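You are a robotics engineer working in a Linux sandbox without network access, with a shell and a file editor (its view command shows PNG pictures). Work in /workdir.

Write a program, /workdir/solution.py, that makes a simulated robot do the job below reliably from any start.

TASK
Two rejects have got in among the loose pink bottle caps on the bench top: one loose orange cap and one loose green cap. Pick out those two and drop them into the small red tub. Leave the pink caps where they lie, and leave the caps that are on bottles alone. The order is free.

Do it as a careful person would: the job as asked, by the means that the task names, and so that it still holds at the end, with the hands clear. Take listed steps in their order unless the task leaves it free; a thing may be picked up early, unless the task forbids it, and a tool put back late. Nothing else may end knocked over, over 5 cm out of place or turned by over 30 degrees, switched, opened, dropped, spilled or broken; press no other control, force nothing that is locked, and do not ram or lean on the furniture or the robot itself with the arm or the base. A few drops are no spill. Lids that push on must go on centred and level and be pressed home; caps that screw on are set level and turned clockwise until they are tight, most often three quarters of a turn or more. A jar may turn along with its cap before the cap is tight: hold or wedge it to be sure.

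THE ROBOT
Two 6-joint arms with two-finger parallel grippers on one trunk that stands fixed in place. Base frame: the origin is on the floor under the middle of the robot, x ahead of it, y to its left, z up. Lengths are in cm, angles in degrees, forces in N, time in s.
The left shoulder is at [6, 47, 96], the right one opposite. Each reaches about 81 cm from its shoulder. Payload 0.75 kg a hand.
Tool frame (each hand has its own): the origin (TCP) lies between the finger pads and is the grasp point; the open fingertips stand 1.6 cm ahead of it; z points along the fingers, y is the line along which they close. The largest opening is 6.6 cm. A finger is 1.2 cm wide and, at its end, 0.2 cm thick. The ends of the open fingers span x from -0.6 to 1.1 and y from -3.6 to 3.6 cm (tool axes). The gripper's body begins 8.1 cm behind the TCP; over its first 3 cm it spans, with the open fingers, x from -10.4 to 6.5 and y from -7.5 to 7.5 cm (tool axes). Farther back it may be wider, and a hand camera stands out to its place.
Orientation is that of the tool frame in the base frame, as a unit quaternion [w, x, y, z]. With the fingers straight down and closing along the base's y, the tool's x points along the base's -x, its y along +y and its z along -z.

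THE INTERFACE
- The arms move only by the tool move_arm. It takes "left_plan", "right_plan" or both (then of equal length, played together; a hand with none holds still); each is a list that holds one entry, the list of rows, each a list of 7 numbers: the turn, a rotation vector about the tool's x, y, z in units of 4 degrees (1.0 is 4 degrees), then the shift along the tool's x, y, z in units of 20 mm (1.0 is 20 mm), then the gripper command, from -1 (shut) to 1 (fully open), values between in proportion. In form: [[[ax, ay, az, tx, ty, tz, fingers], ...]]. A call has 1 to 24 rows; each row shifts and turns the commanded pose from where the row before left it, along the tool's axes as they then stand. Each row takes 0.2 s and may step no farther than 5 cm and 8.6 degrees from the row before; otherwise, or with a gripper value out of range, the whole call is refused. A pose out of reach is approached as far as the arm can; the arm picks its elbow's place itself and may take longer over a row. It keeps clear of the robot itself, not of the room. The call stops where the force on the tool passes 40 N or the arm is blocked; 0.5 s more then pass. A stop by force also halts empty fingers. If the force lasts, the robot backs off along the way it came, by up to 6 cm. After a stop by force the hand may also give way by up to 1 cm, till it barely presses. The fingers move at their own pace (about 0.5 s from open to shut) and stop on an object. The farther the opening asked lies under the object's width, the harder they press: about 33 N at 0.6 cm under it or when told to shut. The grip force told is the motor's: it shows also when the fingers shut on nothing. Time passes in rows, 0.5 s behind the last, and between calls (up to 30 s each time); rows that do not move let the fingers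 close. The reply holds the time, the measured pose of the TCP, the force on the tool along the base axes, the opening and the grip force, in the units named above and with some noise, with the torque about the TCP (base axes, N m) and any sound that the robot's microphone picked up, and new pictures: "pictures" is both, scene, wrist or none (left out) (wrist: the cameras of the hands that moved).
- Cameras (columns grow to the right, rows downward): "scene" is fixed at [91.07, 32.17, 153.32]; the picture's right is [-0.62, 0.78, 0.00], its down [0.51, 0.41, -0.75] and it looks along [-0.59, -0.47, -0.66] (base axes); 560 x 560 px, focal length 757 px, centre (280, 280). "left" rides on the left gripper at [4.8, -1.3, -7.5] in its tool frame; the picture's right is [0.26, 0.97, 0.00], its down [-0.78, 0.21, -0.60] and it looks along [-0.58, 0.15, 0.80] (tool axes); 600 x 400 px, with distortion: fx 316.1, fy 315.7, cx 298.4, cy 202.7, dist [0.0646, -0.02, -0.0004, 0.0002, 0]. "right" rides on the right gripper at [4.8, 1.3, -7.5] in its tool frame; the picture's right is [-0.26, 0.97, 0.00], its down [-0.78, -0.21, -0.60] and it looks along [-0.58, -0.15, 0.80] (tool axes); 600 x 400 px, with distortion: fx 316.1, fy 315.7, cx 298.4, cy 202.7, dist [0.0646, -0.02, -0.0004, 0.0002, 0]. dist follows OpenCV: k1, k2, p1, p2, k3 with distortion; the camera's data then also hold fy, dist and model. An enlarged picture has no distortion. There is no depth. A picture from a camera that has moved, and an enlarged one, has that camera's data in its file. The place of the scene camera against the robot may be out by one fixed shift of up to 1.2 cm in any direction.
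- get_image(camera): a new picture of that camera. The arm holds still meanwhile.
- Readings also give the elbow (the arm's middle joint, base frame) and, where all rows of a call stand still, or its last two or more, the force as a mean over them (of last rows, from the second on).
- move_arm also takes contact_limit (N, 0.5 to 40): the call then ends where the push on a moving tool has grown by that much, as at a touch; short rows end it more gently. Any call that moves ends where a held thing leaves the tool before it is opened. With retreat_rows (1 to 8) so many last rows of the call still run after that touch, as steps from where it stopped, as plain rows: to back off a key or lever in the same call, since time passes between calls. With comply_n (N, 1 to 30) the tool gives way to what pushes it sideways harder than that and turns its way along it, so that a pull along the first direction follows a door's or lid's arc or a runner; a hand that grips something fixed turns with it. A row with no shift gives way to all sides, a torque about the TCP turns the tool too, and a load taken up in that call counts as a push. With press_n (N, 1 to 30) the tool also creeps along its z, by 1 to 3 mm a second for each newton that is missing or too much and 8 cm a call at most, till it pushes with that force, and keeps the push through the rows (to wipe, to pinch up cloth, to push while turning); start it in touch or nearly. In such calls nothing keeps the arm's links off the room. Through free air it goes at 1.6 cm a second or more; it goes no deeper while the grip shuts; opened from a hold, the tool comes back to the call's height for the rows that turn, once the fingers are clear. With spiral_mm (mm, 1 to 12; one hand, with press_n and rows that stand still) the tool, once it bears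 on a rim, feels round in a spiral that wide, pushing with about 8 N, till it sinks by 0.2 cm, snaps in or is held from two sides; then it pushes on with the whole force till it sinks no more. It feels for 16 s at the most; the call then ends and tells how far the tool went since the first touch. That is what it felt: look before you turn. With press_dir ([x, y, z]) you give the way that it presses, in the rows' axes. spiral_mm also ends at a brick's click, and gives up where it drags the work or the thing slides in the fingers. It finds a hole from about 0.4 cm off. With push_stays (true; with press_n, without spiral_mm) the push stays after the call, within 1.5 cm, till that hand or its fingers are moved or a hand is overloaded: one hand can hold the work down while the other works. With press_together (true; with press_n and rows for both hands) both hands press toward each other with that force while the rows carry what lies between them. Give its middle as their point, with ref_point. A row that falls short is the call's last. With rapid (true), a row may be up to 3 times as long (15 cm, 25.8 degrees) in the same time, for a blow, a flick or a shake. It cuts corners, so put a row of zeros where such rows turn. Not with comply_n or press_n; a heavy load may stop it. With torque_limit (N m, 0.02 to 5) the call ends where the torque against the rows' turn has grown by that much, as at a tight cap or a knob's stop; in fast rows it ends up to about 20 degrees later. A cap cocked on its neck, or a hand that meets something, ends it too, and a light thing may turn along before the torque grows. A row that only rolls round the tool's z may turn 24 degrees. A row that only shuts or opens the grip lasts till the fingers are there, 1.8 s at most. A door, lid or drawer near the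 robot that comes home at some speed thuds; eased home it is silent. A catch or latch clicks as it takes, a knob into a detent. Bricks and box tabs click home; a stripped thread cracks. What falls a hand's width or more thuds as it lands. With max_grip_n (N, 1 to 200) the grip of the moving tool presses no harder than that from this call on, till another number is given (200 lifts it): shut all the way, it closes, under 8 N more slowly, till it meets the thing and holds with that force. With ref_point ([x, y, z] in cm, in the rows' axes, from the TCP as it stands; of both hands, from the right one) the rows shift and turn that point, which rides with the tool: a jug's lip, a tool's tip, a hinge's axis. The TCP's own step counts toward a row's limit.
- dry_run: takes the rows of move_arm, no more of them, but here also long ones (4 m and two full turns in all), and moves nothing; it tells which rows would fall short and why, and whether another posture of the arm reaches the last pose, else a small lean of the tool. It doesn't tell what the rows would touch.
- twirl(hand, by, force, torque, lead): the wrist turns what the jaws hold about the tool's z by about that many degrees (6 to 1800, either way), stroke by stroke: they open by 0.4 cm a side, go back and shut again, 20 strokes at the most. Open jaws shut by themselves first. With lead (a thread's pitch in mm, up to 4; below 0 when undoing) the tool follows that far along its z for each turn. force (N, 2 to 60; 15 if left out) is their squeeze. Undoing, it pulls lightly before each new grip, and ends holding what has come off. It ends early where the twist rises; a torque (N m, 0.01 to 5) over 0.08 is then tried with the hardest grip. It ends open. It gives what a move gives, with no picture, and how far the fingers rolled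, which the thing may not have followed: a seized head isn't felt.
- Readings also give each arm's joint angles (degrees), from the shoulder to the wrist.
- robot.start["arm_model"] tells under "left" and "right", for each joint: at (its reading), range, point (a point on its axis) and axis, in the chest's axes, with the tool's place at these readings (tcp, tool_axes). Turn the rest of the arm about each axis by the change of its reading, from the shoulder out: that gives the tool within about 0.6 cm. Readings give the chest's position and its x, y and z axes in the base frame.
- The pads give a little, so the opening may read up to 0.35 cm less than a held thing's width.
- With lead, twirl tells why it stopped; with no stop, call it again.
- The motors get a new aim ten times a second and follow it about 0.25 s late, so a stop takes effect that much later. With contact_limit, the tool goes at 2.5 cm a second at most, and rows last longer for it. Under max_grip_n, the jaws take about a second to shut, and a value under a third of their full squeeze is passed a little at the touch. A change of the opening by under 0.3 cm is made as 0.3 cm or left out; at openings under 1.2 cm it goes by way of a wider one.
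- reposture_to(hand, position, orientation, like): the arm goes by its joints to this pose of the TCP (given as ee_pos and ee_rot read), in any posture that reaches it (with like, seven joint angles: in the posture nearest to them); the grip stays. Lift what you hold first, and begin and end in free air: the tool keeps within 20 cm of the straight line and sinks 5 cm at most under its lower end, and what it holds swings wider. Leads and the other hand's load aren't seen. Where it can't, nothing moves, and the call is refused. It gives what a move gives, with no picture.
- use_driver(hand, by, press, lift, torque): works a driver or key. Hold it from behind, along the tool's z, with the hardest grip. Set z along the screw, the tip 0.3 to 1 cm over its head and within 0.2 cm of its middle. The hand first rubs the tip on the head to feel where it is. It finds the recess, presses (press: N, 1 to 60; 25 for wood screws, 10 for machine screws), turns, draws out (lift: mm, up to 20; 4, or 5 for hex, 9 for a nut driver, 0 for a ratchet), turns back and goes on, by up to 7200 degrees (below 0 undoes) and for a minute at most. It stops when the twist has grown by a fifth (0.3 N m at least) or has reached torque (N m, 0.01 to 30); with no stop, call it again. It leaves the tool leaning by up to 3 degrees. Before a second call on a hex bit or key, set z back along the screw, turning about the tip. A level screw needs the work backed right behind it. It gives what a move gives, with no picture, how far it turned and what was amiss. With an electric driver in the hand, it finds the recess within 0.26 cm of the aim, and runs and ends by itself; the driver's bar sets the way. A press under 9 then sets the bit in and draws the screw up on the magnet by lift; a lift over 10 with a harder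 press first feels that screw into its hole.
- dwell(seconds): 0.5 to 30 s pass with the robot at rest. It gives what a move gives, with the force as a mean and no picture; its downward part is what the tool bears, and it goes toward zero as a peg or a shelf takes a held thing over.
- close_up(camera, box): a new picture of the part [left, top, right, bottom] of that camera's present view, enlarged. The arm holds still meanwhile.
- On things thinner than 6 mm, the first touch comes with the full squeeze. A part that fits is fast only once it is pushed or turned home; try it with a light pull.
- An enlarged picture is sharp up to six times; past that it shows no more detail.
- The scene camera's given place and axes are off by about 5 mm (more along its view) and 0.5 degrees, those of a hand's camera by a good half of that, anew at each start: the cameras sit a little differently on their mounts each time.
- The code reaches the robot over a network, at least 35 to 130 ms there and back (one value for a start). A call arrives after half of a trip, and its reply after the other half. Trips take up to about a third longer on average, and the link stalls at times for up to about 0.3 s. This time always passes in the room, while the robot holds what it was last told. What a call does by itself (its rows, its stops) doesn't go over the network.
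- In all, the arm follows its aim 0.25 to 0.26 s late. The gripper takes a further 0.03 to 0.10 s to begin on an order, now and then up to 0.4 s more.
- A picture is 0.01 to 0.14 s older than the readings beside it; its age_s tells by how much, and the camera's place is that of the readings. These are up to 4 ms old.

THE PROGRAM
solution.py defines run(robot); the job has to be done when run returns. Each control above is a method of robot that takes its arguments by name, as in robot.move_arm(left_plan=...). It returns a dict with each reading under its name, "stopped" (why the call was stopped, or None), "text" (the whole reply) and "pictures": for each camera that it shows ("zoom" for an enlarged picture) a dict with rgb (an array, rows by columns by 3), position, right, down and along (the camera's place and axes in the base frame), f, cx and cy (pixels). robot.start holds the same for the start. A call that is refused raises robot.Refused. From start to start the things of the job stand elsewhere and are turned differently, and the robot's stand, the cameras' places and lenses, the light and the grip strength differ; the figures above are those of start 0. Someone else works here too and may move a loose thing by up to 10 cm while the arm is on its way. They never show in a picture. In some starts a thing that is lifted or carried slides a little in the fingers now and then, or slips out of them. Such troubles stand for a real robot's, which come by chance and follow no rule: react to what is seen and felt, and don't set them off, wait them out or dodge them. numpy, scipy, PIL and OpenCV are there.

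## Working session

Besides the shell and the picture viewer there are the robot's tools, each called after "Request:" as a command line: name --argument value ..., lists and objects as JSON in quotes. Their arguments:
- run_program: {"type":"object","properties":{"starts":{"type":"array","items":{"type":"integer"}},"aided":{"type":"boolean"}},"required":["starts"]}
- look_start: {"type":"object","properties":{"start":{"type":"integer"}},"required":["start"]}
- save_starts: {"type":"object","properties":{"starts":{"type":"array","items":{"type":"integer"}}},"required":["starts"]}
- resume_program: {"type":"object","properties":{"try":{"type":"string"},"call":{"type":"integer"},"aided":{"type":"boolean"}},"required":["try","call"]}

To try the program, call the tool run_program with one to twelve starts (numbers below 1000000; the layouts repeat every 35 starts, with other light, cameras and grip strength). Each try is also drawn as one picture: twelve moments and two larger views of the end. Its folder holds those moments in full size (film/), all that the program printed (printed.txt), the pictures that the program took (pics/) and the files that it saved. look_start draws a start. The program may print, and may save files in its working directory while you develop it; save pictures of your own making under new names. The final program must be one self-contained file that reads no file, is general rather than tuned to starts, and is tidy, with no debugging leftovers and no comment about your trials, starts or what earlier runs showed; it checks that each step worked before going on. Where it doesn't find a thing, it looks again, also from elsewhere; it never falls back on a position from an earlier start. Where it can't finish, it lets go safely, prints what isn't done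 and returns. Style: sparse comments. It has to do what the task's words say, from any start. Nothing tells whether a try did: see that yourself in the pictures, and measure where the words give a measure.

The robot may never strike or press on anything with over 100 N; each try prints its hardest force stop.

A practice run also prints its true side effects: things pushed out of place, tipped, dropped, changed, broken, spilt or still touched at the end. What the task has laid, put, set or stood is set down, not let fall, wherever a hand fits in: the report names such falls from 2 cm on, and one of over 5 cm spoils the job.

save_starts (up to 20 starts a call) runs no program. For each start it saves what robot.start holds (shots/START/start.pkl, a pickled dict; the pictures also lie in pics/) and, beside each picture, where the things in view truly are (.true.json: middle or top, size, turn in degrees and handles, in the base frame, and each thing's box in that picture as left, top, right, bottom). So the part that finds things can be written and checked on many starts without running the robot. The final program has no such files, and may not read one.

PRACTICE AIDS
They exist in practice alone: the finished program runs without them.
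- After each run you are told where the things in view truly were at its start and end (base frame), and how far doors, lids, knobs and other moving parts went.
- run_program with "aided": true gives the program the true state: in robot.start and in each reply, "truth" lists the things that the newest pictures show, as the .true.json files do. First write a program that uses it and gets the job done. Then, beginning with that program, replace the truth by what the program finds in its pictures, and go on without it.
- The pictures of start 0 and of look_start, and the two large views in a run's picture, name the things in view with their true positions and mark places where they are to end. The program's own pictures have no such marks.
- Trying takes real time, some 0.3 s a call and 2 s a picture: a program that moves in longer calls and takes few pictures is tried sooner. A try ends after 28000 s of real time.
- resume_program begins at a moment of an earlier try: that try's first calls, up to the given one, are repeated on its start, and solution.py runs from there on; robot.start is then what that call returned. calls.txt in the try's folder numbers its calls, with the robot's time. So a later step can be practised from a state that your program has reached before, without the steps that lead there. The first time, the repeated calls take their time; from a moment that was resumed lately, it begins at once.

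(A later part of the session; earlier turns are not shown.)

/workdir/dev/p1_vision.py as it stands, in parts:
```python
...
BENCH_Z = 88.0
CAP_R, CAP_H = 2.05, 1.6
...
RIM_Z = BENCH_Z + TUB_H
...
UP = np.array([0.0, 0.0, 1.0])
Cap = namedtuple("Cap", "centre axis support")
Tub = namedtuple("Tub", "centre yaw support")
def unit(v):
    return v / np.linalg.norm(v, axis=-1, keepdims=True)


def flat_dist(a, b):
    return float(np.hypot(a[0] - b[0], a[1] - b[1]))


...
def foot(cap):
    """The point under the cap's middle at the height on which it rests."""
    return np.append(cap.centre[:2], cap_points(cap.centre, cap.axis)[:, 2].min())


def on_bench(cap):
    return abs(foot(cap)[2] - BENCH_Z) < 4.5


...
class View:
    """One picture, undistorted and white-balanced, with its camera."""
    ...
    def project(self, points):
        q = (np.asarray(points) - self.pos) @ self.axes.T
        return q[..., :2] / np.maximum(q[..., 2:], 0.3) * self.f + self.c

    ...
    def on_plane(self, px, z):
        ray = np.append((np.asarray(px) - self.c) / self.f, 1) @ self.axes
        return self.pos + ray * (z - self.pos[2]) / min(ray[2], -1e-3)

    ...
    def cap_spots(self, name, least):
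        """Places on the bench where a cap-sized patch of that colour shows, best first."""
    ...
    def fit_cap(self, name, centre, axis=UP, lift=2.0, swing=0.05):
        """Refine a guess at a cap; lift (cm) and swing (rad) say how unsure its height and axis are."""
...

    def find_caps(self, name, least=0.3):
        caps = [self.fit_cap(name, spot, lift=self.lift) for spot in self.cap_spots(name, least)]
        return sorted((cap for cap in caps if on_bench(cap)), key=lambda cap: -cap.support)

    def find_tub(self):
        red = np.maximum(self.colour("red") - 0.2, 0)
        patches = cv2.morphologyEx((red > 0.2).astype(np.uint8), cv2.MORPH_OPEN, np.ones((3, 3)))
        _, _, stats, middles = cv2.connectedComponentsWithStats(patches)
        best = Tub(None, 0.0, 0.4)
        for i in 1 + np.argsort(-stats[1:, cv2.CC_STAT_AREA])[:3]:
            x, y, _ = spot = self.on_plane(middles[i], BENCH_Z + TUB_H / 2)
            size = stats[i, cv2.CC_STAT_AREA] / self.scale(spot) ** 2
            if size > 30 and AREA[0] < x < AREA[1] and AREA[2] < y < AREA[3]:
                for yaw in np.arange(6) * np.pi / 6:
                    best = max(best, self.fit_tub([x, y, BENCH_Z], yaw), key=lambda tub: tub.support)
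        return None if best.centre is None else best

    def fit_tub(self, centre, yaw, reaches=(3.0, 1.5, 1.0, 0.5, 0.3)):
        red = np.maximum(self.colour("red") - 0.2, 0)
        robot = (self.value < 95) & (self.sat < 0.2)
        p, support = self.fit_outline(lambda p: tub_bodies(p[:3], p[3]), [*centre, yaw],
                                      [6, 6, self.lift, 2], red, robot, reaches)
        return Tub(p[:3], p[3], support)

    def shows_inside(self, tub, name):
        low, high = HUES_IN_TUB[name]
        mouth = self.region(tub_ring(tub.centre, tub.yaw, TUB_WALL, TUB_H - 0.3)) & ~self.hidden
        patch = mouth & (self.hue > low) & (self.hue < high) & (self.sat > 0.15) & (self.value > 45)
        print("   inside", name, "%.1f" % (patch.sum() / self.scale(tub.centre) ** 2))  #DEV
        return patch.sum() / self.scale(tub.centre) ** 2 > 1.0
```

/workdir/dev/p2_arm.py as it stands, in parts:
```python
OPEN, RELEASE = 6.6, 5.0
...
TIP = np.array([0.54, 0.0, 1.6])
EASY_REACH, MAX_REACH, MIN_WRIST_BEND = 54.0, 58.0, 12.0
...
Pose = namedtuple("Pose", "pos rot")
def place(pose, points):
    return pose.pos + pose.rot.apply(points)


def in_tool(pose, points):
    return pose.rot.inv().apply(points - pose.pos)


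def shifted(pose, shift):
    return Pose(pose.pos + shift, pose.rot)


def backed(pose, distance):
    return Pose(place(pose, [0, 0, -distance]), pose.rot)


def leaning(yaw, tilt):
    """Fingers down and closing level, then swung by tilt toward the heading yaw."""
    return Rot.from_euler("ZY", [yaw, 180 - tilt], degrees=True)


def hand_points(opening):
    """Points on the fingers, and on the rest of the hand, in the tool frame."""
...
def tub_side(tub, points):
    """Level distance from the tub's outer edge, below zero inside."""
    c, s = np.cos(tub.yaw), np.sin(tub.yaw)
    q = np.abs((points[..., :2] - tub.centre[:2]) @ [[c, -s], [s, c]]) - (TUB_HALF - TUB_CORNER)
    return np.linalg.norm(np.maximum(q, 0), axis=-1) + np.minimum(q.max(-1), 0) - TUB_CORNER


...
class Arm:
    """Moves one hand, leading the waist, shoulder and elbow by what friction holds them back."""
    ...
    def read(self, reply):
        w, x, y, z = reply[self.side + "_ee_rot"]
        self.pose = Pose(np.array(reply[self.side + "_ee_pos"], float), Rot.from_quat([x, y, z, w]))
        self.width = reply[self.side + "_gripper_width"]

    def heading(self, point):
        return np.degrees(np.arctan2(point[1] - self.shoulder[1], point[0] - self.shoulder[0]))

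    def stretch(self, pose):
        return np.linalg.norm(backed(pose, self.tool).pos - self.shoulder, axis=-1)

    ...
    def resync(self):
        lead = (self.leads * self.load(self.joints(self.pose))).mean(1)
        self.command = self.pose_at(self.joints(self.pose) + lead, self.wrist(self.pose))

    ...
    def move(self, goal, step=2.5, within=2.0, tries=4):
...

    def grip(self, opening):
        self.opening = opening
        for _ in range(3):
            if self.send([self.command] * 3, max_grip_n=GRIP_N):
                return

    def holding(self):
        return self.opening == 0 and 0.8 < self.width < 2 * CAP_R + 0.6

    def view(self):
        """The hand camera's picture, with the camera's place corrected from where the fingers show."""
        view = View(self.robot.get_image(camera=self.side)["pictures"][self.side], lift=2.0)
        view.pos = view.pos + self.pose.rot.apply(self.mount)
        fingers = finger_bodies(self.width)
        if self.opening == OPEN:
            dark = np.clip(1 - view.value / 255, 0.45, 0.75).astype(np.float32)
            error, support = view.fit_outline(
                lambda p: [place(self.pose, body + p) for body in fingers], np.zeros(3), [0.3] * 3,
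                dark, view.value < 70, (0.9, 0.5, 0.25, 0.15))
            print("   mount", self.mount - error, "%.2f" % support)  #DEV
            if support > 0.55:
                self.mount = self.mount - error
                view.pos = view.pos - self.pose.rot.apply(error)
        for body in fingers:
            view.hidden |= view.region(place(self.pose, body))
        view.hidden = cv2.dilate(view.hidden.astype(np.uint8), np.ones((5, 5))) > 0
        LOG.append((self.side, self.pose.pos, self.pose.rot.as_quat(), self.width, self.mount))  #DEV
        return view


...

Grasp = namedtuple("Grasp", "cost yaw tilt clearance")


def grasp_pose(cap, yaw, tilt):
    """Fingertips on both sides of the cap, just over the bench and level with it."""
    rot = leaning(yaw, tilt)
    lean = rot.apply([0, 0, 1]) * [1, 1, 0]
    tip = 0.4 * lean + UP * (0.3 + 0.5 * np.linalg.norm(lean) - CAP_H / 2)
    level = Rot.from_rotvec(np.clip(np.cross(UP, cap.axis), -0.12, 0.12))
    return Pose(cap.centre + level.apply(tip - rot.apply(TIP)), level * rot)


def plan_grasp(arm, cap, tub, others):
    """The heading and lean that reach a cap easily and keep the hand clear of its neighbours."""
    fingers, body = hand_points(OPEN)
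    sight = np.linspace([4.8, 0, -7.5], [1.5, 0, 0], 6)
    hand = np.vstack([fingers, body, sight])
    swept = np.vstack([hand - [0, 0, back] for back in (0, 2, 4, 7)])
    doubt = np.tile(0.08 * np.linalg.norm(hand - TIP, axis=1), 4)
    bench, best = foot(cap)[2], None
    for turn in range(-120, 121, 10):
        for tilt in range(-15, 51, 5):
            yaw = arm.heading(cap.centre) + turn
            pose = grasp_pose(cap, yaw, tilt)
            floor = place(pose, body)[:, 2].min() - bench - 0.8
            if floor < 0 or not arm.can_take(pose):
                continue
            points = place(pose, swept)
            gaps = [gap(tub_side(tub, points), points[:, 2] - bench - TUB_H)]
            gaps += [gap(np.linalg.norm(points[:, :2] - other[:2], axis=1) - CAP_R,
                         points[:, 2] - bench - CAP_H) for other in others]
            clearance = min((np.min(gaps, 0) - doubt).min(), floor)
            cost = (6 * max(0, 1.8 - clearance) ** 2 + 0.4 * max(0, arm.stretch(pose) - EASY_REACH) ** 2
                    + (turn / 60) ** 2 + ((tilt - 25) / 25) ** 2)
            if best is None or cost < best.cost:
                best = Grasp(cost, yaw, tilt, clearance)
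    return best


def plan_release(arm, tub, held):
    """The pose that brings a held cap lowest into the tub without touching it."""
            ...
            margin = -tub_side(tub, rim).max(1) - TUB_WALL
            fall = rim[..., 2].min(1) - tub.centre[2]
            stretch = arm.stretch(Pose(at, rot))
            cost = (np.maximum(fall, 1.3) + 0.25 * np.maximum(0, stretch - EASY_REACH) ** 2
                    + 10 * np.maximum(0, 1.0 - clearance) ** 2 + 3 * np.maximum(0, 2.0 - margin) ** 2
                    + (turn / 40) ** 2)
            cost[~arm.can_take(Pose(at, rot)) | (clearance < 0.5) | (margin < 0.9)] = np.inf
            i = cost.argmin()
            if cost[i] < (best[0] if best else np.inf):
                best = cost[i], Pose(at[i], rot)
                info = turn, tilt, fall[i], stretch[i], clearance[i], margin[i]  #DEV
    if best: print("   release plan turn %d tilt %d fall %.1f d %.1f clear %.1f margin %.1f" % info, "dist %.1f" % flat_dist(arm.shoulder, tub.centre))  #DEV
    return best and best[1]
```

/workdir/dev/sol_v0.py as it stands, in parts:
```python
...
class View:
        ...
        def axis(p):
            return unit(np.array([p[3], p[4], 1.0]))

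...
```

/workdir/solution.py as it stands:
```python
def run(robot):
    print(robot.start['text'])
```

```bash
cd /workdir; python3 - <<'E'
s=open('dev/p1_vision.py').read()
s=s.replace('''    def find_tub(self):
        red = np.maximum(self.colour("red") - 0.2, 0)
        patches = cv2.morphologyEx((red > 0.2).astype(np.uint8), cv2.MORPH_OPEN, np.ones((3, 3)))
        _, _, stats, middles = cv2.connectedComponentsWithStats(patches)
        best = Tub(None, 0.0, 0.4)
''','''    def find_tub(self, last=None):
        patches = cv2.morphologyEx(np.uint8(self.colour("red") > 0.4), cv2.MORPH_OPEN, np.ones((3, 3)))
        _, _, stats, middles = cv2.connectedComponentsWithStats(patches)
        tubs = [self.fit_tub([*last.centre[:2], BENCH_Z], last.yaw, (1.0, 0.5, 0.3))] if last else []
''')
s=s.replace('''                for yaw in np.arange(6) * np.pi / 6:
                    best = max(best, self.fit_tub([x, y, BENCH_Z], yaw), key=lambda tub: tub.support)
        return None if best.centre is None else best
''','''                tubs += [self.fit_tub([x, y, BENCH_Z], yaw) for yaw in np.arange(6) * np.pi / 6]
        return surest(tubs, 0.4)
''')
s=s.replace('''def on_bench(cap):''','''def surest(fits, least):
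    return max((fit for fit in fits if fit.support > least), key=lambda fit: fit.support, default=None)


def on_bench(cap):''')
s=s.replace('''    def find_caps(self, name, least=0.3):
        caps = [self.fit_cap(name, spot, lift=self.lift) for spot in self.cap_spots(name, least)]
''','''    def fit_tipped_cap(self, name, centre):
        axes = [unit(np.array([np.cos(a), np.sin(a), 0.2])) for a in np.arange(5) * 2 * np.pi / 5]
        centre = self.on_plane(self.project(centre), BENCH_Z + CAP_R)
        return surest([self.fit_cap(name, centre, axis, max(self.lift, 0.3), 0.5) for axis in axes], 0.8)

    def find_caps(self, name, least=0.3):
        spots = self.cap_spots(name, least)
        caps = [self.fit_cap(name, spot, lift=self.lift) for spot in spots]
        if name != "pink" and not surest(caps, 0.7):
            caps += filter(None, [self.fit_tipped_cap(name, spot) for spot in spots[:3]])
''')
open('dev/p1_vision.py','w').write(s)
s=open('dev/p2_arm.py').read()
s=s.replace('''    tip = 0.4 * lean + UP * (0.3 + 0.5 * np.linalg.norm(lean) - CAP_H / 2)
    level = Rot.from_rotvec(np.clip(np.cross(UP, cap.axis), -0.12, 0.12))
    return Pose(cap.centre + level.apply(tip - rot.apply(TIP)), level * rot)
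''','''    flat = cap.axis[2] > 0.98
    depth = CAP_H / 2 if flat else cap.centre[2] - foot(cap)[2] - 0.2
    tip = 0.4 * lean + UP * (0.3 + 0.5 * np.linalg.norm(lean) - depth)
    level = Rot.from_rotvec(np.clip(np.cross(UP, cap.axis), -0.12, 0.12) * flat)
    return Pose(cap.centre + level.apply(tip - rot.apply(TIP)), level * rot)
''')
s=s.replace("best = cost[i], Pose(at[i], rot)","best = Release(cost[i], Pose(at[i], rot))").replace("(best[0] if best else np.inf)","(best.cost if best else np.inf)").replace("    return best and best[1]","    return best")
s=s.replace('''Grasp = namedtuple("Grasp", "cost yaw tilt clearance")
''','''Grasp = namedtuple("Grasp", "cost yaw tilt clearance")
Release = namedtuple("Release", "cost pose")
''')
s=s.replace('''    def grip(self''','''    def raised(self, pose):
        """The pose above this one at which the hand and what it holds pass over the tub."""
        lowest = place(pose, np.vstack(hand_points(OPEN)))[:, 2].min()
        if self.holding():
            lowest = min(lowest, place(pose, TIP)[2] - CAP_R)
        pose = shifted(pose, UP * max(0, RIM_Z + 3 - lowest))
        inward = unit((self.shoulder - pose.pos) * [1, 1, 0])
        return shifted(pose, inward * max(0, self.stretch(pose) - MAX_REACH - 0.5))

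    def rise(self):
        goal = self.raised(self.pose)
        return goal.pos[2] < self.pose.pos[2] + 1 or self.move(goal, 1.8, within=1.2)

    def travel(self, goal, step=3.5):
        over = self.raised(goal)
        if not (self.rise() and self.move(over, step)):
            return False
        return over.pos[2] < goal.pos[2] + 0.3 or self.move(goal, 1.5)

    def grip(self''')
open('dev/p2_arm.py','w').write(s)
E
cat > dev/p3_job.py <<'E'


Sight = namedtuple("Sight", "cap tub others")
IN_HAND = Cap(TIP - [0.1, 0, 0.4], leaning(0, 25).inv().apply(UP), 0.0)


def moved(thing, shift):
    return thing._replace(centre=thing.centre + shift)


def anchored(sight, cap):
    """The same layout, shifted onto a better estimate of its cap."""
    shift = foot(cap) - foot(sight.cap)
    return Sight(cap, moved(sight.tub, shift), [other + shift for other in sight.others])


class Job:
    def __init__(self, robot):
        self.robot = robot
        self.arms = [Arm(robot, "left"), Arm(robot, "right")]
        self.scene = View(robot.start["pictures"]["scene"])
        self.tub = self.scene.find_tub()
        self.done, self.released, self.last_seen = set(), set(), {}

    def park(self, arm):
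        """Draw the arm back, out of the other arm's way and out of the scene camera's view."""
        bench = np.array([[x, y, BENCH_Z] for x in (45, 65) for y in (-25, -10, 5, 20)])
        sight_lines = np.linspace(self.scene.pos, bench, 30).reshape(-1, 3)

        def room(pose):
            parts = place(pose, [[0, 0, 0], [-10, 0, -11], [0, 0, -20]])
            return min(18, np.linalg.norm(parts[:, None] - sight_lines, axis=2).min())

        poses = [Pose(arm.shoulder + Rot.from_euler("z", yaw, degrees=True).apply([26, 0, 16]), leaning(yaw, 5))
                 for yaw in np.array([-20, -35, 0, 20, 40]) * arm.sign]
        goal = max(poses, key=room)
        if np.linalg.norm(arm.pose.pos - goal.pos) < 3 or arm.travel(goal, 4.0):
            return
        x, y, z, w = goal.rot.as_quat()
        arm.read(self.robot.reposture_to(hand=arm.side, position=goal.pos.tolist(), orientation=[w, x, y, z]))
        arm.resync()

    def look_at_scene(self):
        self.scene = View(self.robot.get_image(camera="scene")["pictures"]["scene"])
        tub = self.scene.find_tub(self.tub)
        print("  scene tub", tub)  #DEV
        self.tub = tub or self.tub
        return tub

    def overview(self, arm, point):
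        for other in self.arms:
            if other is not arm:
                self.park(other)
        out = unit((point - arm.shoulder) * [1, 1, 0]) * np.clip(flat_dist(point, arm.shoulder) - 12, 30, 47)
        arm.travel(Pose(np.append((arm.shoulder + out)[:2], BENCH_Z + 19), leaning(arm.heading(point), 5)))
        return arm.view()

    def nearest_arm(self, point):
        return min(self.arms, key=lambda arm: flat_dist(arm.shoulder, point))

    def sight(self, view, colour, tub, least):
        """The loose cap of that colour in this view and what lies around it."""
        caps = view.find_caps(colour)
        print("  caps", [(c.centre, round(c.support, 2)) for c in caps[:3]])  #DEV
        cap = surest([cap for cap in caps
                      if flat_dist(self.nearest_arm(cap.centre).shoulder, cap.centre) < 76
                      and not (tub and tub_side(tub, cap.centre) < 0)], least)
        if not cap:
            return None
        others = [other.centre for name in ("pink", *REJECTS) if name != colour
                  for other in view.find_caps(name, 0.15)
                  if other.support > (0.3 if name == "pink" else 0.6) and flat_dist(other.centre, cap.centre) > 3.2]
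        return Sight(cap, tub or self.tub, others)

    def best_arm(self, sight):
        def cost(arm):
            grasp, release = plan_grasp(arm, *sight), plan_release(arm, sight.tub, IN_HAND)
            print("  option", arm.side, grasp, release and release.cost)  #DEV
            return (grasp.cost if grasp else 1000) + (release.cost if release else 40)

        return min(self.arms, key=cost) if sight.tub else self.nearest_arm(sight.cap.centre)

    def search(self, colour):
        """Look for a reject until it shows in the tub or on the bench.

        For one on the bench, gives the arm to take it, and how its camera and the scene camera see it.
        """
        for arm in self.arms:
            self.park(arm)
        tub = self.look_at_scene()
        if tub and self.scene.shows_inside(tub, colour):
            self.done.add(colour)
            return None
        far = self.sight(self.scene, colour, tub, 0.5)

        looks = [(self.best_arm(far), far.cap.centre)] if far else []
        if colour in self.released and self.tub:
            looks += [(arm, self.tub.centre)
                      for arm in sorted(self.arms, key=lambda arm: flat_dist(arm.shoulder, self.tub.centre))]
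        if colour in self.last_seen:
            looks.append((self.nearest_arm(self.last_seen[colour]), self.last_seen[colour]))
        looks += [(arm, np.array([56, y * arm.sign, BENCH_Z])) for arm in self.arms for y in (36, 20, 4, -14)]
        for _ in range(16):
            if not looks:
                break
            arm, point = looks.pop(0)
            view = self.overview(arm, point)
            seen = view.find_tub()
            print("  overview", arm.side, point, seen)  #DEV
            if seen and view.shows_inside(seen, colour):
                self.done.add(colour)
                return None
            self.tub = tub or seen or self.tub
            near = self.sight(view, colour, seen, 0.6)
            if not near:
                continue
            self.last_seen[colour] = near.cap.centre
            if far and flat_dist(far.cap.centre, near.cap.centre) > 6:
                far = None
            if far and far.tub:
                both = anchored(far, near.cap)
                near = Sight(near.cap, both.tub if tub else near.tub, near.others + both.others)
            chosen = self.best_arm(near) if not far else arm
            if not near.tub:
                looks.append((arm, near.cap.centre))
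            elif chosen is not arm:
                looks.insert(0, (chosen, near.cap.centre))
            else:
                return arm, near, far
        return None

    def pick(self, arm, colour, sight):
        """Steer the fingers round the cap by the hand camera and shut them; gives the cap as last seen."""
        grasp = plan_grasp(arm, *sight)
        print("  grasp", grasp, "turn", grasp and grasp.yaw - arm.heading(sight.cap.centre))  #DEV
        if not grasp:
            return None
        cap = sight.cap
        if not arm.travel(backed(grasp_pose(cap, grasp.yaw, grasp.tilt), 8.5), 2.5):
            return None
        for i, back in enumerate((4.5, 2.2, 0, 0, 0, 0)):
            view = arm.view()
            seen = view.fit_cap(colour, cap.centre, UP if cap.axis[2] > 0.98 else cap.axis)
            if seen.support < 0.7:
                seen = surest([seen] + view.find_caps(colour), 0.5)
            print("  servo", i, seen, seen and in_tool(arm.pose, seen.centre))  #DEV
            if not seen or flat_dist(seen.centre, cap.centre) > (4.0 if i == 0 else 2.0):
                return None
            cap = seen
            goal = grasp_pose(cap, grasp.yaw, grasp.tilt)
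            miss = place(arm.pose, TIP) - place(goal, TIP)
            if np.hypot(*miss[:2]) < 0.15 + 0.08 * i and miss[2] < 0.1 * i:
                print("  miss", miss)  #DEV
                arm.grip(0)
                print("  width", arm.width)  #DEV
                return cap if arm.holding() else None
            if not arm.move(backed(goal, back), 1.2, within=1.2 if back else 3.0):
                return None
        return None

    def in_hand(self, arm, colour, held):
        seen = arm.view().fit_cap(colour, place(arm.pose, held.centre), arm.pose.rot.apply(held.axis), 0.5, 0.15)
        print("  held", in_tool(arm.pose, seen.centre), seen.support, arm.width)  #DEV
        if seen.support < 0.5 or np.linalg.norm(in_tool(arm.pose, seen.centre) - TIP) > CAP_R:
            return held
        return Cap(in_tool(arm.pose, seen.centre), arm.pose.rot.inv().apply(seen.axis), seen.support)

    def deliver(self, arm, colour, held, scene_shift, hand_shift):
        """Carry the cap into the tub's mouth and let go; False if this arm can't get it there."""
        goal = None
        for _ in range(5):
            tub = self.look_at_scene()
            dev_held(self, arm, colour, held, scene_shift)  #DEV
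            if tub:
                tub = moved(tub, scene_shift)
            elif goal and not by_scene:
                break
            else:
                seen = self.overview(arm, self.tub.centre).find_tub()
                if not seen:
                    goal = None
                    continue
                self.tub, tub = seen, None
            by_scene = tub is not None
            release = plan_release(arm, tub or moved(self.tub, hand_shift), held)
            if not release:
                return False
            if goal and flat_dist(place(goal, TIP), place(release.pose, TIP)) < 1.0:
                break
            goal = release.pose
            if not arm.travel(arm.raised(goal), 2.0):
                return False
        if not goal or not arm.move(shifted(goal, UP * 2), 1.2, within=0.7) or not arm.move(goal, 1.0, within=1.2):
            return False
        self.look_at_scene(); dev_held(self, arm, colour, held, scene_shift)  #DEV
        arm.grip(RELEASE)
        self.released.add(colour)
        return True

    def attempt(self, colour):
        found = self.search(colour)
        if not found:
            return False
        arm, near, far = found
        cap = self.pick(arm, colour, near)
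        if cap:
            held = Cap(in_tool(arm.pose, cap.centre) * [1, 0, 1], arm.pose.rot.inv().apply(cap.axis), 1.0)
            if arm.rise():
                held = self.in_hand(arm, colour, held)
                scene_shift = cap.centre - far.cap.centre if far else UP * (foot(cap)[2] - BENCH_Z)
                self.deliver(arm, colour, held, scene_shift, cap.centre - near.cap.centre)
        if arm.opening == 0:
            arm.grip(RELEASE)
        arm.rise()
        arm.grip(OPEN)
        return True


REJECTS = ("orange", "green")


def run(robot):
    np.set_printoptions(precision=2, suppress=True, legacy="1.25")  #DEV
    robot = Spy(robot)  #DEV
    job = Job(robot)
    for colour in REJECTS:
        for _ in range(6):
            print("ATTEMPT", colour)  #DEV
            if not job.attempt(colour):
                break
    for arm in job.arms:
        job.park(arm)
    print("done", job.done)
    dev_end()  #DEV
E
cat > dev/p4_dev.py <<'E'


import builtins, pickle, io
LOG, OUT = [], io.StringIO()
def print(*a):
    builtins.print(*a, file=OUT)
    open("dev.txt", "w").write(OUT.getvalue())
class Spy:
    def __init__(self, robot):
        self.r = robot; self.truth = robot.start.get("truth")
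    def __getattr__(self, n):
        f = getattr(self.r, n)
        if n not in ("move_arm", "get_image"): return f
        def g(**k):
            r = f(**k); self.truth = r.get("truth"); return r
        return g
def dev_held(job, arm, colour, held, shift):
    at = place(arm.pose, held.centre)
    c = job.scene.fit_cap(colour, at - shift, arm.pose.rot.apply(held.axis), 0.02, 0.1)
    s = f"  HELD {arm.side} at {at} shift {shift} c2-pred {c.centre - at + shift} sup {c.support:.2f}"
    T = job.robot.truth
    if T:
        t = min(T, key=lambda t: np.linalg.norm(t["centre"] - at))
        cup = [t for t in T if t["name"] == "cup"]
        s += f" true-arm {t['centre'] - at}"
        if cup: s += f" relerr {(np.array(t['centre']) - cup[0]['centre'] + [0, 0, 3]) - (at - job.tub.centre - shift)}"
    print(s)
def dev_end():
    pickle.dump(LOG, open("log.pkl", "wb"))
    L = OUT.getvalue().split("\n")
    builtins.print("attempts", sum(l.startswith("ATTEMPT") for l in L), [l[:130] for l in L if "NOTE" in l][:4], [l for l in L if l and not l.startswith((" ", "ATT"))])
E
cat > dev/build.sh <<'E'
cd /workdir
if [ "$1" = final ]; then cat dev/p1_vision.py dev/p2_arm.py dev/p3_job.py | grep -v '#DEV' > solution.py
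else cat dev/p1_vision.py dev/p2_arm.py dev/p3_job.py dev/p4_dev.py $1 > solution.py; fi
python3 -c "import solution"
E
sh dev/build.sh
```

```text
(no output)
```

Request:
run_program --starts '[0,2,3,6,7,16]' --aided true

```text
start 0: the program ran to its end; ended at 82 s after 54 calls; force stops 0; side effects: none; picture: runs/006_start0/film.png
truly, at the start (base frame, cm): spare cap middle [49.2, 7.4, 88.8], turned 94.0 degrees; cup middle [65.1, -3.6, 91.0], turned -170.0 degrees; spare cap middle [50.4, -8.9, 88.8], turned -137.0 degrees; spare cap middle [56.0, -28.0, 88.8], turned -90.0 degrees; spare cap middle [56.0, 18.0, 88.8], turned -90.0 degrees; spare cap middle [67.0, -22.0, 88.8], turned -90.0 degrees
truly, at the end (base frame, cm): spare cap middle [65.1, -3.6, 89.2], turned 79.0 degrees; cup middle [65.1, -3.6, 91.0], turned -170.0 degrees; spare cap middle [66.1, -5.8, 90.2], turned -91.0 degrees; spare cap middle [56.0, -28.0, 88.8], turned -90.0 degrees; spare cap middle [56.0, 18.0, 88.8], turned -90.0 degrees
attempts 4 [] ["done {'green', 'orange'}"]

start 2: the program ran to its end; ended at 90 s after 59 calls; force stops 0; side effects: none; picture: runs/006_start2/film.png
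truly, at the start (base frame, cm): spare cap middle [64.1, 12.5, 88.8], turned 40.0 degrees; cup middle [60.1, -10.0, 91.0], turned 12.0 degrees; spare cap middle [68.5, -22.9, 88.8], turned 97.0 degrees; spare cap middle [61.0, -23.0, 88.8], turned -90.0 degrees
truly, at the end (base frame, cm): spare cap middle [63.0, -9.4, 89.2], turned 162.0 degrees; cup middle [60.1, -10.0, 91.0], turned 12.0 degrees; spare cap middle [60.6, -9.9, 90.2], turned 90.0 degrees; spare cap middle [61.0, -23.0, 88.8], turned -90.0 degrees; spare cap middle [61.0, 23.0, 88.8], turned -90.0 degrees
attempts 4 [] ["done {'orange', 'green'}"]

start 3: the program ran to its end; ended at 119 s after 67 calls; force stops 0; side effects: none; picture: runs/006_start3/film.png
truly, at the start (base frame, cm): spare cap middle [53.4, 12.8, 88.8], turned -86.0 degrees; cup middle [47.8, 0.0, 91.0], turned -120.0 degrees; spare cap middle [47.7, -14.0, 88.8], turned 45.0 degrees; spare cap middle [51.0, -23.0, 88.8], turned -90.0 degrees; spare cap middle [62.0, -17.0, 88.8], turned -90.0 degrees
truly, at the end (base frame, cm): spare cap middle [49.1, -1.0, 89.2], turned -87.0 degrees; cup middle [47.8, 0.0, 91.0], turned -120.0 degrees; spare cap middle [47.2, 3.7, 89.2], turned 58.0 degrees; spare cap middle [51.0, -23.0, 88.8], turned -90.0 degrees; spare cap middle [62.0, -17.0, 88.8], turned -90.0 degrees
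attempts 5 [] ["done {'orange', 'green'}"]

start 6: the program ran to its end; ended at 82 s after 54 calls; force stops 0; side effects: none; picture: runs/006_start6/film.png
truly, at the start (base frame, cm): spare cap middle [54.1, 1.9, 88.8], turned 16.0 degrees; cup middle [58.0, -11.3, 91.0], turned 51.0 degrees; spare cap middle [44.8, -22.2, 88.8], turned -95.0 degrees; spare cap middle [51.0, -33.0, 88.8], turned -90.0 degrees; pill bottle middle [75.0, 46.0, 92.9], turned -40.0 degrees; spare cap middle [62.0, -27.0, 88.8], turned -90.0 degrees; bottle cap middle [75.0, 64.0, 97.3], turned 155.0 degrees; spare cap middle [51.0, 13.0, 88.8], turned -90.0 degrees; pill bottle middle [75.0, 64.0, 92.9], turned 155.0 degrees; spare cap middle [61.0, 4.0, 88.8], turned -90.0 degrees
truly, at the end (base frame, cm): spare cap middle [56.9, -12.2, 89.2], turned 91.0 degrees; cup middle [58.0, -11.3, 91.0], turned 51.0 degrees; spare cap middle [58.2, -10.5, 90.2], turned -89.0 degrees; spare cap middle [51.0, -33.0, 88.8], turned -90.0 degrees; spare cap middle [51.0, 13.0, 88.8], turned -90.0 degrees; spare cap middle [62.0, -27.0, 88.8], turned -90.0 degrees; spare cap middle [61.0, 15.0, 88.8], turned -90.0 degrees
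attempts 4 [] ["done {'green', 'orange'}"]

start 7: the program ran to its end; ended at 108 s after 72 calls; force stops 0; side effects: none; picture: runs/006_start7/film.png
truly, at the start (base frame, cm): spare cap middle [44.3, 15.9, 88.8], turned 170.0 degrees; cup middle [54.8, 1.5, 91.0], turned 67.0 degrees; spare cap middle [45.7, -11.1, 88.8], turned -26.0 degrees; spare cap middle [51.0, 23.0, 88.8], turned -90.0 degrees; spare cap middle [51.0, -23.0, 88.8], turned -90.0 degrees; spare cap middle [61.0, 14.0, 88.8], turned -90.0 degrees; spare cap middle [62.0, -17.0, 88.8], turned -90.0 degrees; spare cap middle [61.0, 25.0, 88.8], turned -90.0 degrees
truly, at the end (base frame, cm): spare cap middle [56.6, 1.1, 89.2], turned -173.0 degrees; cup middle [54.8, 1.5, 91.0], turned 67.0 degrees; spare cap middle [54.6, 4.7, 90.5], turned 175.0 degrees; spare cap middle [51.0, -23.0, 88.8], turned -90.0 degrees; spare cap middle [51.0, 23.0, 88.8], turned -90.0 degrees; spare cap middle [62.0, -17.0, 88.8], turned -90.0 degrees
attempts 5 [] ["done {'orange', 'green'}"]

start 16: the program ran to its end; ended at 104 s after 67 calls; force stops 0; side effects: none; picture: runs/006_start16/film.png
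truly, at the start (base frame, cm): spare cap middle [57.0, 13.9, 88.8], turned -49.0 degrees; cup middle [57.5, 1.3, 91.0], turned 62.0 degrees; spare cap middle [55.6, -23.1, 88.8], turned -89.0 degrees; spare cap middle [61.0, 23.0, 88.8], turned -90.0 degrees; spare cap middle [61.0, -23.0, 88.8], turned -90.0 degrees
truly, at the end (base frame, cm): spare cap middle [57.9, -0.4, 89.2], turned -27.0 degrees; cup middle [57.5, 1.3, 91.0], turned 62.0 degrees; spare cap middle [56.3, 4.1, 89.2], turned -5.0 degrees; spare cap middle [61.0, 23.0, 88.8], turned -90.0 degrees; spare cap middle [61.0, -23.0, 88.8], turned -90.0 degrees
attempts 5 [] ["done {'orange', 'green'}"]
```

```bash
cd /workdir; grep -h HELD runs/006_start*/dev.txt | cut -c7-200 | sed 's/ at \[[^]]*\]//' | awk 'NR%3!=2'; for s in 3 7 16; do echo == $s; grep -E "ATTEMPT|servo|miss|width|grasp|inside" runs/006_start$s/dev.txt | sed 's/array//g; s/Cap(centre=//; s/, axis=/ /' | sed -E 's/([0-9]\.[0-9]{2})[0-9]+/\1/g' | cut -c1-130 | grep -B3 -A3 -E "None|width 0" ; done
```

```text
 right shift [ 0.39  1.11 -1.08] c2-pred [-0.34  0.07 -0.  ] sup 0.96 true-arm [ 0.07 -0.58  0.99] relerr [-0.75 -0.2  -0.08]
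 right shift [ 0.39  1.11 -1.08] c2-pred [0. 0. 0.] sup 0.00 true-arm [ 0.29 -1.12  0.82] relerr [-0.52 -0.75 -0.25]
 right shift [ 1.19  0.55 -0.61] c2-pred [-0.61 -0.72  0.  ] sup 0.21 true-arm [-0.18 -0.04  0.65] relerr [-0.2  -0.23  0.04]
 right shift [ 1.19  0.55 -0.61] c2-pred [ 0.66 -1.21 -0.  ] sup 0.85 true-arm [ 0.33 -1.3   0.58] relerr [ 0.31 -1.49 -0.03]
 left shift [-1.02  0.11 -0.37] c2-pred [-0.92  0.37  0.  ] sup 0.96 true-arm [-0.06 -0.12  0.6 ] relerr [-0.93  0.48  0.23]
 left shift [-1.02  0.11 -0.37] c2-pred [0. 0. 0.] sup 0.00 true-arm [-0.32 -0.21  0.52] relerr [-1.22  0.4   0.15]
 right shift [-0.11 -0.44  0.11] c2-pred [-0.03  0.   -0.  ] sup 0.44 true-arm [ 0.08 -0.12 -0.17] relerr [ 0.12 -0.07 -0.06]
 right shift [-0.11 -0.44  0.11] c2-pred [ 0.01 -0.27 -0.  ] sup 0.43 true-arm [ 0.06  0.07 -0.4 ] relerr [ 0.06  0.12 -0.29]
 left shift [ 0.32  0.09 -0.39] c2-pred [-0.03  0.08  0.  ] sup 0.90 true-arm [ 0.01 -0.42  0.31] relerr [-0.12 -0.18 -0.09]
 left shift [ 0.32  0.09 -0.39] c2-pred [ 0.26 -0.09 -0.  ] sup 0.45 true-arm [-0.79 -1.03 -0.67] relerr [-0.88 -0.81 -1.07]
 right shift [ 0.2  -0.8  -0.39] c2-pred [-0.65 -0.37 -0.  ] sup 0.90 true-arm [-0.74  0.06  0.51] relerr [-0.97 -0.59  0.12]
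 right shift [ 0.2  -0.8  -0.39] c2-pred [-1.08 -0.34 -0.  ] sup 0.85 true-arm [-0.73  0.27  0.57] relerr [-0.85 -0.32  0.17]
 left shift [ 0.73 -0.79 -0.3 ] c2-pred [-1.77  0.05 -0.  ] sup 0.38 true-arm [ 0.02 -0.13  0.24] relerr [ 0.18  0.04 -0.06]
 left shift [ 0.73 -0.79 -0.3 ] c2-pred [0. 0. 0.] sup 0.00 true-arm [ 0.07 -0.03  0.27] relerr [-0.1   0.14 -0.03]
 right shift [ 0.81 -2.34 -0.4 ] c2-pred [-0.33 -0.16 -0.  ] sup 0.44 true-arm [-0.09  0.29  0.45] relerr [-0.19 -0.72  0.04]
 right shift [ 0.81 -2.34 -0.4 ] c2-pred [ 1.18 -1.39 -0.  ] sup 0.73 true-arm [-0.1   0.1   0.64] relerr [-0.24 -1.22  0.24]
 left shift [-1.7   1.55 -0.03] c2-pred [0.24 0.33 0.  ] sup 1.00 true-arm [-0.03 -0.99 -0.08] relerr [-0.11  0.39 -0.11]
 left shift [-1.7   1.55 -0.03] c2-pred [ 0. -0.  0.] sup 0.00 true-arm [-1.94 -2.53  0.09] relerr [-1.92 -1.23  0.06]
 right shift [-1.73 -0.02 -0.5 ] c2-pred [-1.24 -0.2   0.  ] sup 0.15
 right shift [-1.73 -0.02 -0.5 ] c2-pred [-0.02 -0.52 -0.  ] sup 0.73
 left shift [-0.29 -0.26  0.2 ] c2-pred [ 0.01 -0.09 -0.  ] sup 0.58 true-arm [ 0.15 -0.16 -0.24] relerr [ 0.03 -0.24 -0.02]
 left shift [-0.29 -0.26  0.2 ] c2-pred [0. 0. 0.] sup 0.00 true-arm [ 0.22 -0.29 -0.2 ] relerr [ 0.13 -0.35  0.01]
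 right shift [-0.31 -0.59  0.33] c2-pred [ 0.27 -0.15 -0.  ] sup 0.82 true-arm [ 0.02  0.16 -0.32] relerr [-0.14 -0.25  0.03]
 right shift [-0.31 -0.59  0.33] c2-pred [-0.35  0.69 -0.  ] sup 0.87 true-arm [-0.5   0.68 -0.48] relerr [-0.64  0.28 -0.14]
== 3
== 7
== 16
```

```bash
cd /workdir; cat > dev/lg <<'E'
#!/bin/sh
sed 's/array//g; s/Cap(centre=//; s/Tub(centre=//; s/, axis=/ /; s/support=//; s/  */ /g' /workdir/runs/$1/dev.txt | sed -E 's/([0-9]\.[0-9]{2})[0-9]+/\1/g' | cut -c1-${2:-170}
E
chmod +x dev/lg; dev/lg 006_start7 | grep -v -E "release plan|option|mount" | head -75
```

```text
ATTEMPT orange
 move left [ 30.44 38.11 112.01] err [-0.32 0.24 -0.14] ways [1 1 1] lead [-0.91 0.48 -0.12] d 43.1 F 14
 move right [ 30.42 -38.11 112.01] err [-0.24 -0.33 -0.28] ways [0 1 1] lead [ 1.1 0.6 -0.28] d 43.0 F 15
 scene tub ([54.97, 1.67, 88.02]), yaw=1.17, 0.78)
 inside orange 0.0
 caps [(([44.49, 16.25, 88.8 ]), 1.0)]
 move left [ 35.11 23.74 107. ] err [ 0.07 0.42 -0.04] ways [0 0 0] lead [-0.41 -0.84 -0.88] d 46.9 F 14
 overview left [44.49 16.25 88.8 ] ([53.24, 0.57, 89.44]), yaw=1.16, 0.90)
 inside orange 0.0
 caps [(([43.54, 15.08, 89.33]), 1.0), (([ 88.73, -12.73, 85.81]), 0.79), (([ 83.19, -20.06, 88.87]), 0.74)]
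 grasp Grasp(cost=0.0, yaw=-40.38, tilt=25, clearance=3.25) turn 0.0
 move left [40.98 17.52 98.96] err [-0.06 0.4 -0.07] ways [0 0 1] lead [-0.46 -0.66 0.45] d 42.9 F 7
 move left [40.98 17.52 98.45] err [ 0.03 -0.05 -0. ] ways [0 0 1] lead [-0.44 -0.73 0.25] d 42.7 F 6
 servo 0 ([44.09, 15.7 , 89.11]) ([0.01, 0.04, 1. ]), 1.0) [0.75 0.86 9.93]
 move left [42.68 17.15 94.54] err [-0.1 0.06 -0.04] ways [1 0 1] lead [ 0.27 -0.84 0.08] d 41.9 F 7
 servo 1 ([44.16, 15.89, 89.1 ]) ([-0. , 0.03, 1. ]), 1.0) [0.5 0.16 5.75]
 move left [43.42 16.61 92.46] err [-0.1 0.14 -0.2 ] ways [-1 0 -1] lead [ 0.05 -0.69 0.07] d 41.9 F 10
 servo 2 ([44.15, 15.93, 89.12]) ([-0.01, 0.04, 1. ]), 0.95) [ 0.31 -0. 3.33]
 move left [44.12 16. 90.51] err [ 0.01 -0.02 -0.01] ways [ 0 0 -1] lead [-0.19 -0.72 -0.06] d 41.9 F 9
 servo 3 ([44.19, 15.99, 89. ]) ([-0.01, 0.04, 1. ]), 0.91) [0.65 0.08 1.35]
 miss [-0.03 -0.08 0.11]
 width 3.98
 move left [ 44.23 15.9 100.72] err [-0.07 0.06 -0.03] ways [-1 1 0] lead [-0.18 1.47 -0.77] d 45.7 F 9
 held [0.81 0.04 1.22] 0.87 3.98
 scene tub ([54.98, 1.69, 88.02]), yaw=1.17, 0.78)
 HELD left at [44.05 16.06 99.24] shift [-0.29 -0.26 0.2 ] c2-pred [ 0.01 -0.09 -0. ] sup 0.58 true-arm [ 0.15 -0.16 -0.24] relerr [ 0.03 -0.24 -0.02]
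 move left [ 54.04 1.84 100.56] err [ 0.08 -0.02 -0.08] ways [0 0 0] lead [-0.31 -0.28 0.08] d 56.3 F 16
 scene tub ([55. , 1.7 , 88.01]), yaw=1.17, 0.68)
 HELD left at [54.39 1.75 99.05] shift [-0.29 -0.26 0.2 ] c2-pred [ 0.22 -0.12 -0. ] sup 0.48 true-arm [ 0.21 -0.25 -0.15] relerr [ 0.12 -0.3 0.06]
 move left [54.04 1.84 96.65] err [ 0.03 -0.02 0.18] ways [0 0 1] lead [-0.21 -0.2 0.91] d 55.0 F 9
 move left [54.04 1.84 94.65] err [-0.05 0.22 0.08] ways [1 0 1] lead [ 0.13 -0.83 -0.24] d 54.1 F 8
 scene tub ([55.01, 1.7 , 88.01]), yaw=1.17, 0.85)
 HELD left at [54.28 1.99 93.3 ] shift [-0.29 -0.26 0.2 ] c2-pred [0. 0. 0.] sup 0.00 true-arm [ 0.22 -0.29 -0.2 ] relerr [ 0.13 -0.35 0.01]
 move left [54.01 2.1 98.87] err [-0.02 -0.01 -0.03] ways [-1 1 0] lead [-0.02 2.01 -0.38] d 55.3 F 9
ATTEMPT orange
 move left [ 30.44 38.11 112.01] err [ 0.1 0.31 -0.04] ways [1 1 1] lead [-0.85 0.28 -0.67] d 43.1 F 11
 scene tub ([54.96, 1.68, 88.02]), yaw=1.17, 0.85)
 inside orange 12.1
ATTEMPT green
 scene tub ([54.97, 1.69, 88.02]), yaw=1.17, 0.85)
 inside green 0.0
 caps [(([ 45.94, -10.82, 88.8 ]), 0.97), (([37.48, 27.29, 88.8 ]), 0.35), (([40.47, 14.41, 88.8 ]), 0.33)]
 move right [ 37.05 -18.87 107. ] err [ 0.15 -0.33 0.13] ways [1 0 0] lead [ 0.38 -0.87 -0.66] d 50.6 F 17
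 overview right [ 45.94 -10.82 88.8 ] ([53.84, 1.55, 89.92]), yaw=1.07, 0.70)
 inside green 0.0
 caps [(([35.5 , -5.74, 87.07]), 0.27), (([58.07, 36.49, 88.65]), 0.26), (([ 37.56, -26.28, 90.4 ]), 0.21)]
 move right [ 30.42 -38.11 112.01] err [ 0.13 -0.5 -0.04] ways [0 1 1] lead [1.52 0.9 0.39] d 43.3 F 15
 move left [ 44.28 38.58 107. ] err [-0.3 0.3 -0.23] ways [1 0 0] lead [-0.26 -0.43 -0.24] d 48.6 F 15
 overview left [56. 36. 88.] None
 caps [(([40.17, 57.01, 89.97]), 0.32), (([39.85, 45.68, 90.16]), 0.26)]
 move left [ 45.44 25.7 107. ] err [ 0.44 0.19 -0.18] ways [0 0 0] lead [-0.69 -0.65 -0.5 ] d 53.0 F 20
 overview left [56. 20. 88.] None
 caps [(([39.16, 6.43, 88.09]), 0.28)]
 move left [ 41.64 16.35 107. ] err [ 0.44 0.23 -0.08] ways [0 0 0] lead [-0.54 0.06 0.86] d 55.1 F 23
 overview left [56. 4. 88.] ([53.76, 0.76, 89.17]), yaw=1.16, 0.74)
 inside green 0.0
 caps [(([39.48, 11.38, 87.33]), 0.3), (([36.23, 6.16, 90.08]), 0.19), (([36.5, -6.4, 88.8]), 0.0)]
 move left [ 35.8 10.65 107. ] err [ 0.47 -0.21 0.01] ways [0 0 0] lead [-0.33 -0.06 0.8 ] d 55.1 F 23
 overview left [ 56. -14. 88.] ([53.93, 0.64, 88.87]), yaw=1.14, 0.94)
 inside green 0.0
 caps [(([ 44.99, -12.81, 88.71]), 1.0), (([34.81, 6.78, 86.5 ]), 0.31), (([37.8 , 17.86, 92.28]), 0.19)]
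 grasp Grasp(cost=11.50, yaw=-36.90, tilt=50, clearance=0.69) turn 20.0
 move left [39.36 -8.36 98.91] err [ 0.01 0.04 -0.24] ways [0 0 0] lead [-0.24 -0.66 -0.41] d 52.8 F 19
 move left [39.36 -8.36 95.4 ] err [ 0.06 -0.2 0.26] ways [-1 0 1] lead [-0.14 -0.53 0.48] d 52.0 F 7
 servo 0 ([ 49.01, -11.89, 89. ]) ([ 0.01, -0. , 1. ]), 1.0) [-0.91 3.27 11.65]
 move left [39.42 -8.56 98.91] err [ 0.11 -0.18 0.04] ways [-1 1 0] lead [-0.18 2.13 -0.29] d 52.9 F 8
ATTEMPT green
 move left [ 30.44 38.11 112.01] err [0.03 0.26 0.01] ways [1 1 0] lead [-1.05 0.62 -0.64] d 43.2 F 8
 scene tub ([54.96, 1.69, 88.02]), yaw=1.18, 0.86)
 inside green 0.0
 caps [(([ 52.47, -12.28, 88.8 ]), 0.92), (([40.47, 14.41, 88.8 ]), 0.35), (([37.47, 27.29, 88.8 ]), 0.33)]
 move right [ 42.85 -19.47 107. ] err [ 0.16 -0.45 0.14] ways [1 0 0] lead [ 0.48 -0.73 -0.47] d 54.0 F 14
 overview right [ 52.47 -12.28 88.8 ] ([53.81, 1.6 , 90.3 ]), yaw=1.11, 0.53)
 inside green 0.0
 caps [(([ 52.35, -11.07, 87.67]), 1.0), (([73.12, 37.8 , 90.18]), 0.31), (([ 39.07, -11.62, 90.58]), 0.29)]
```

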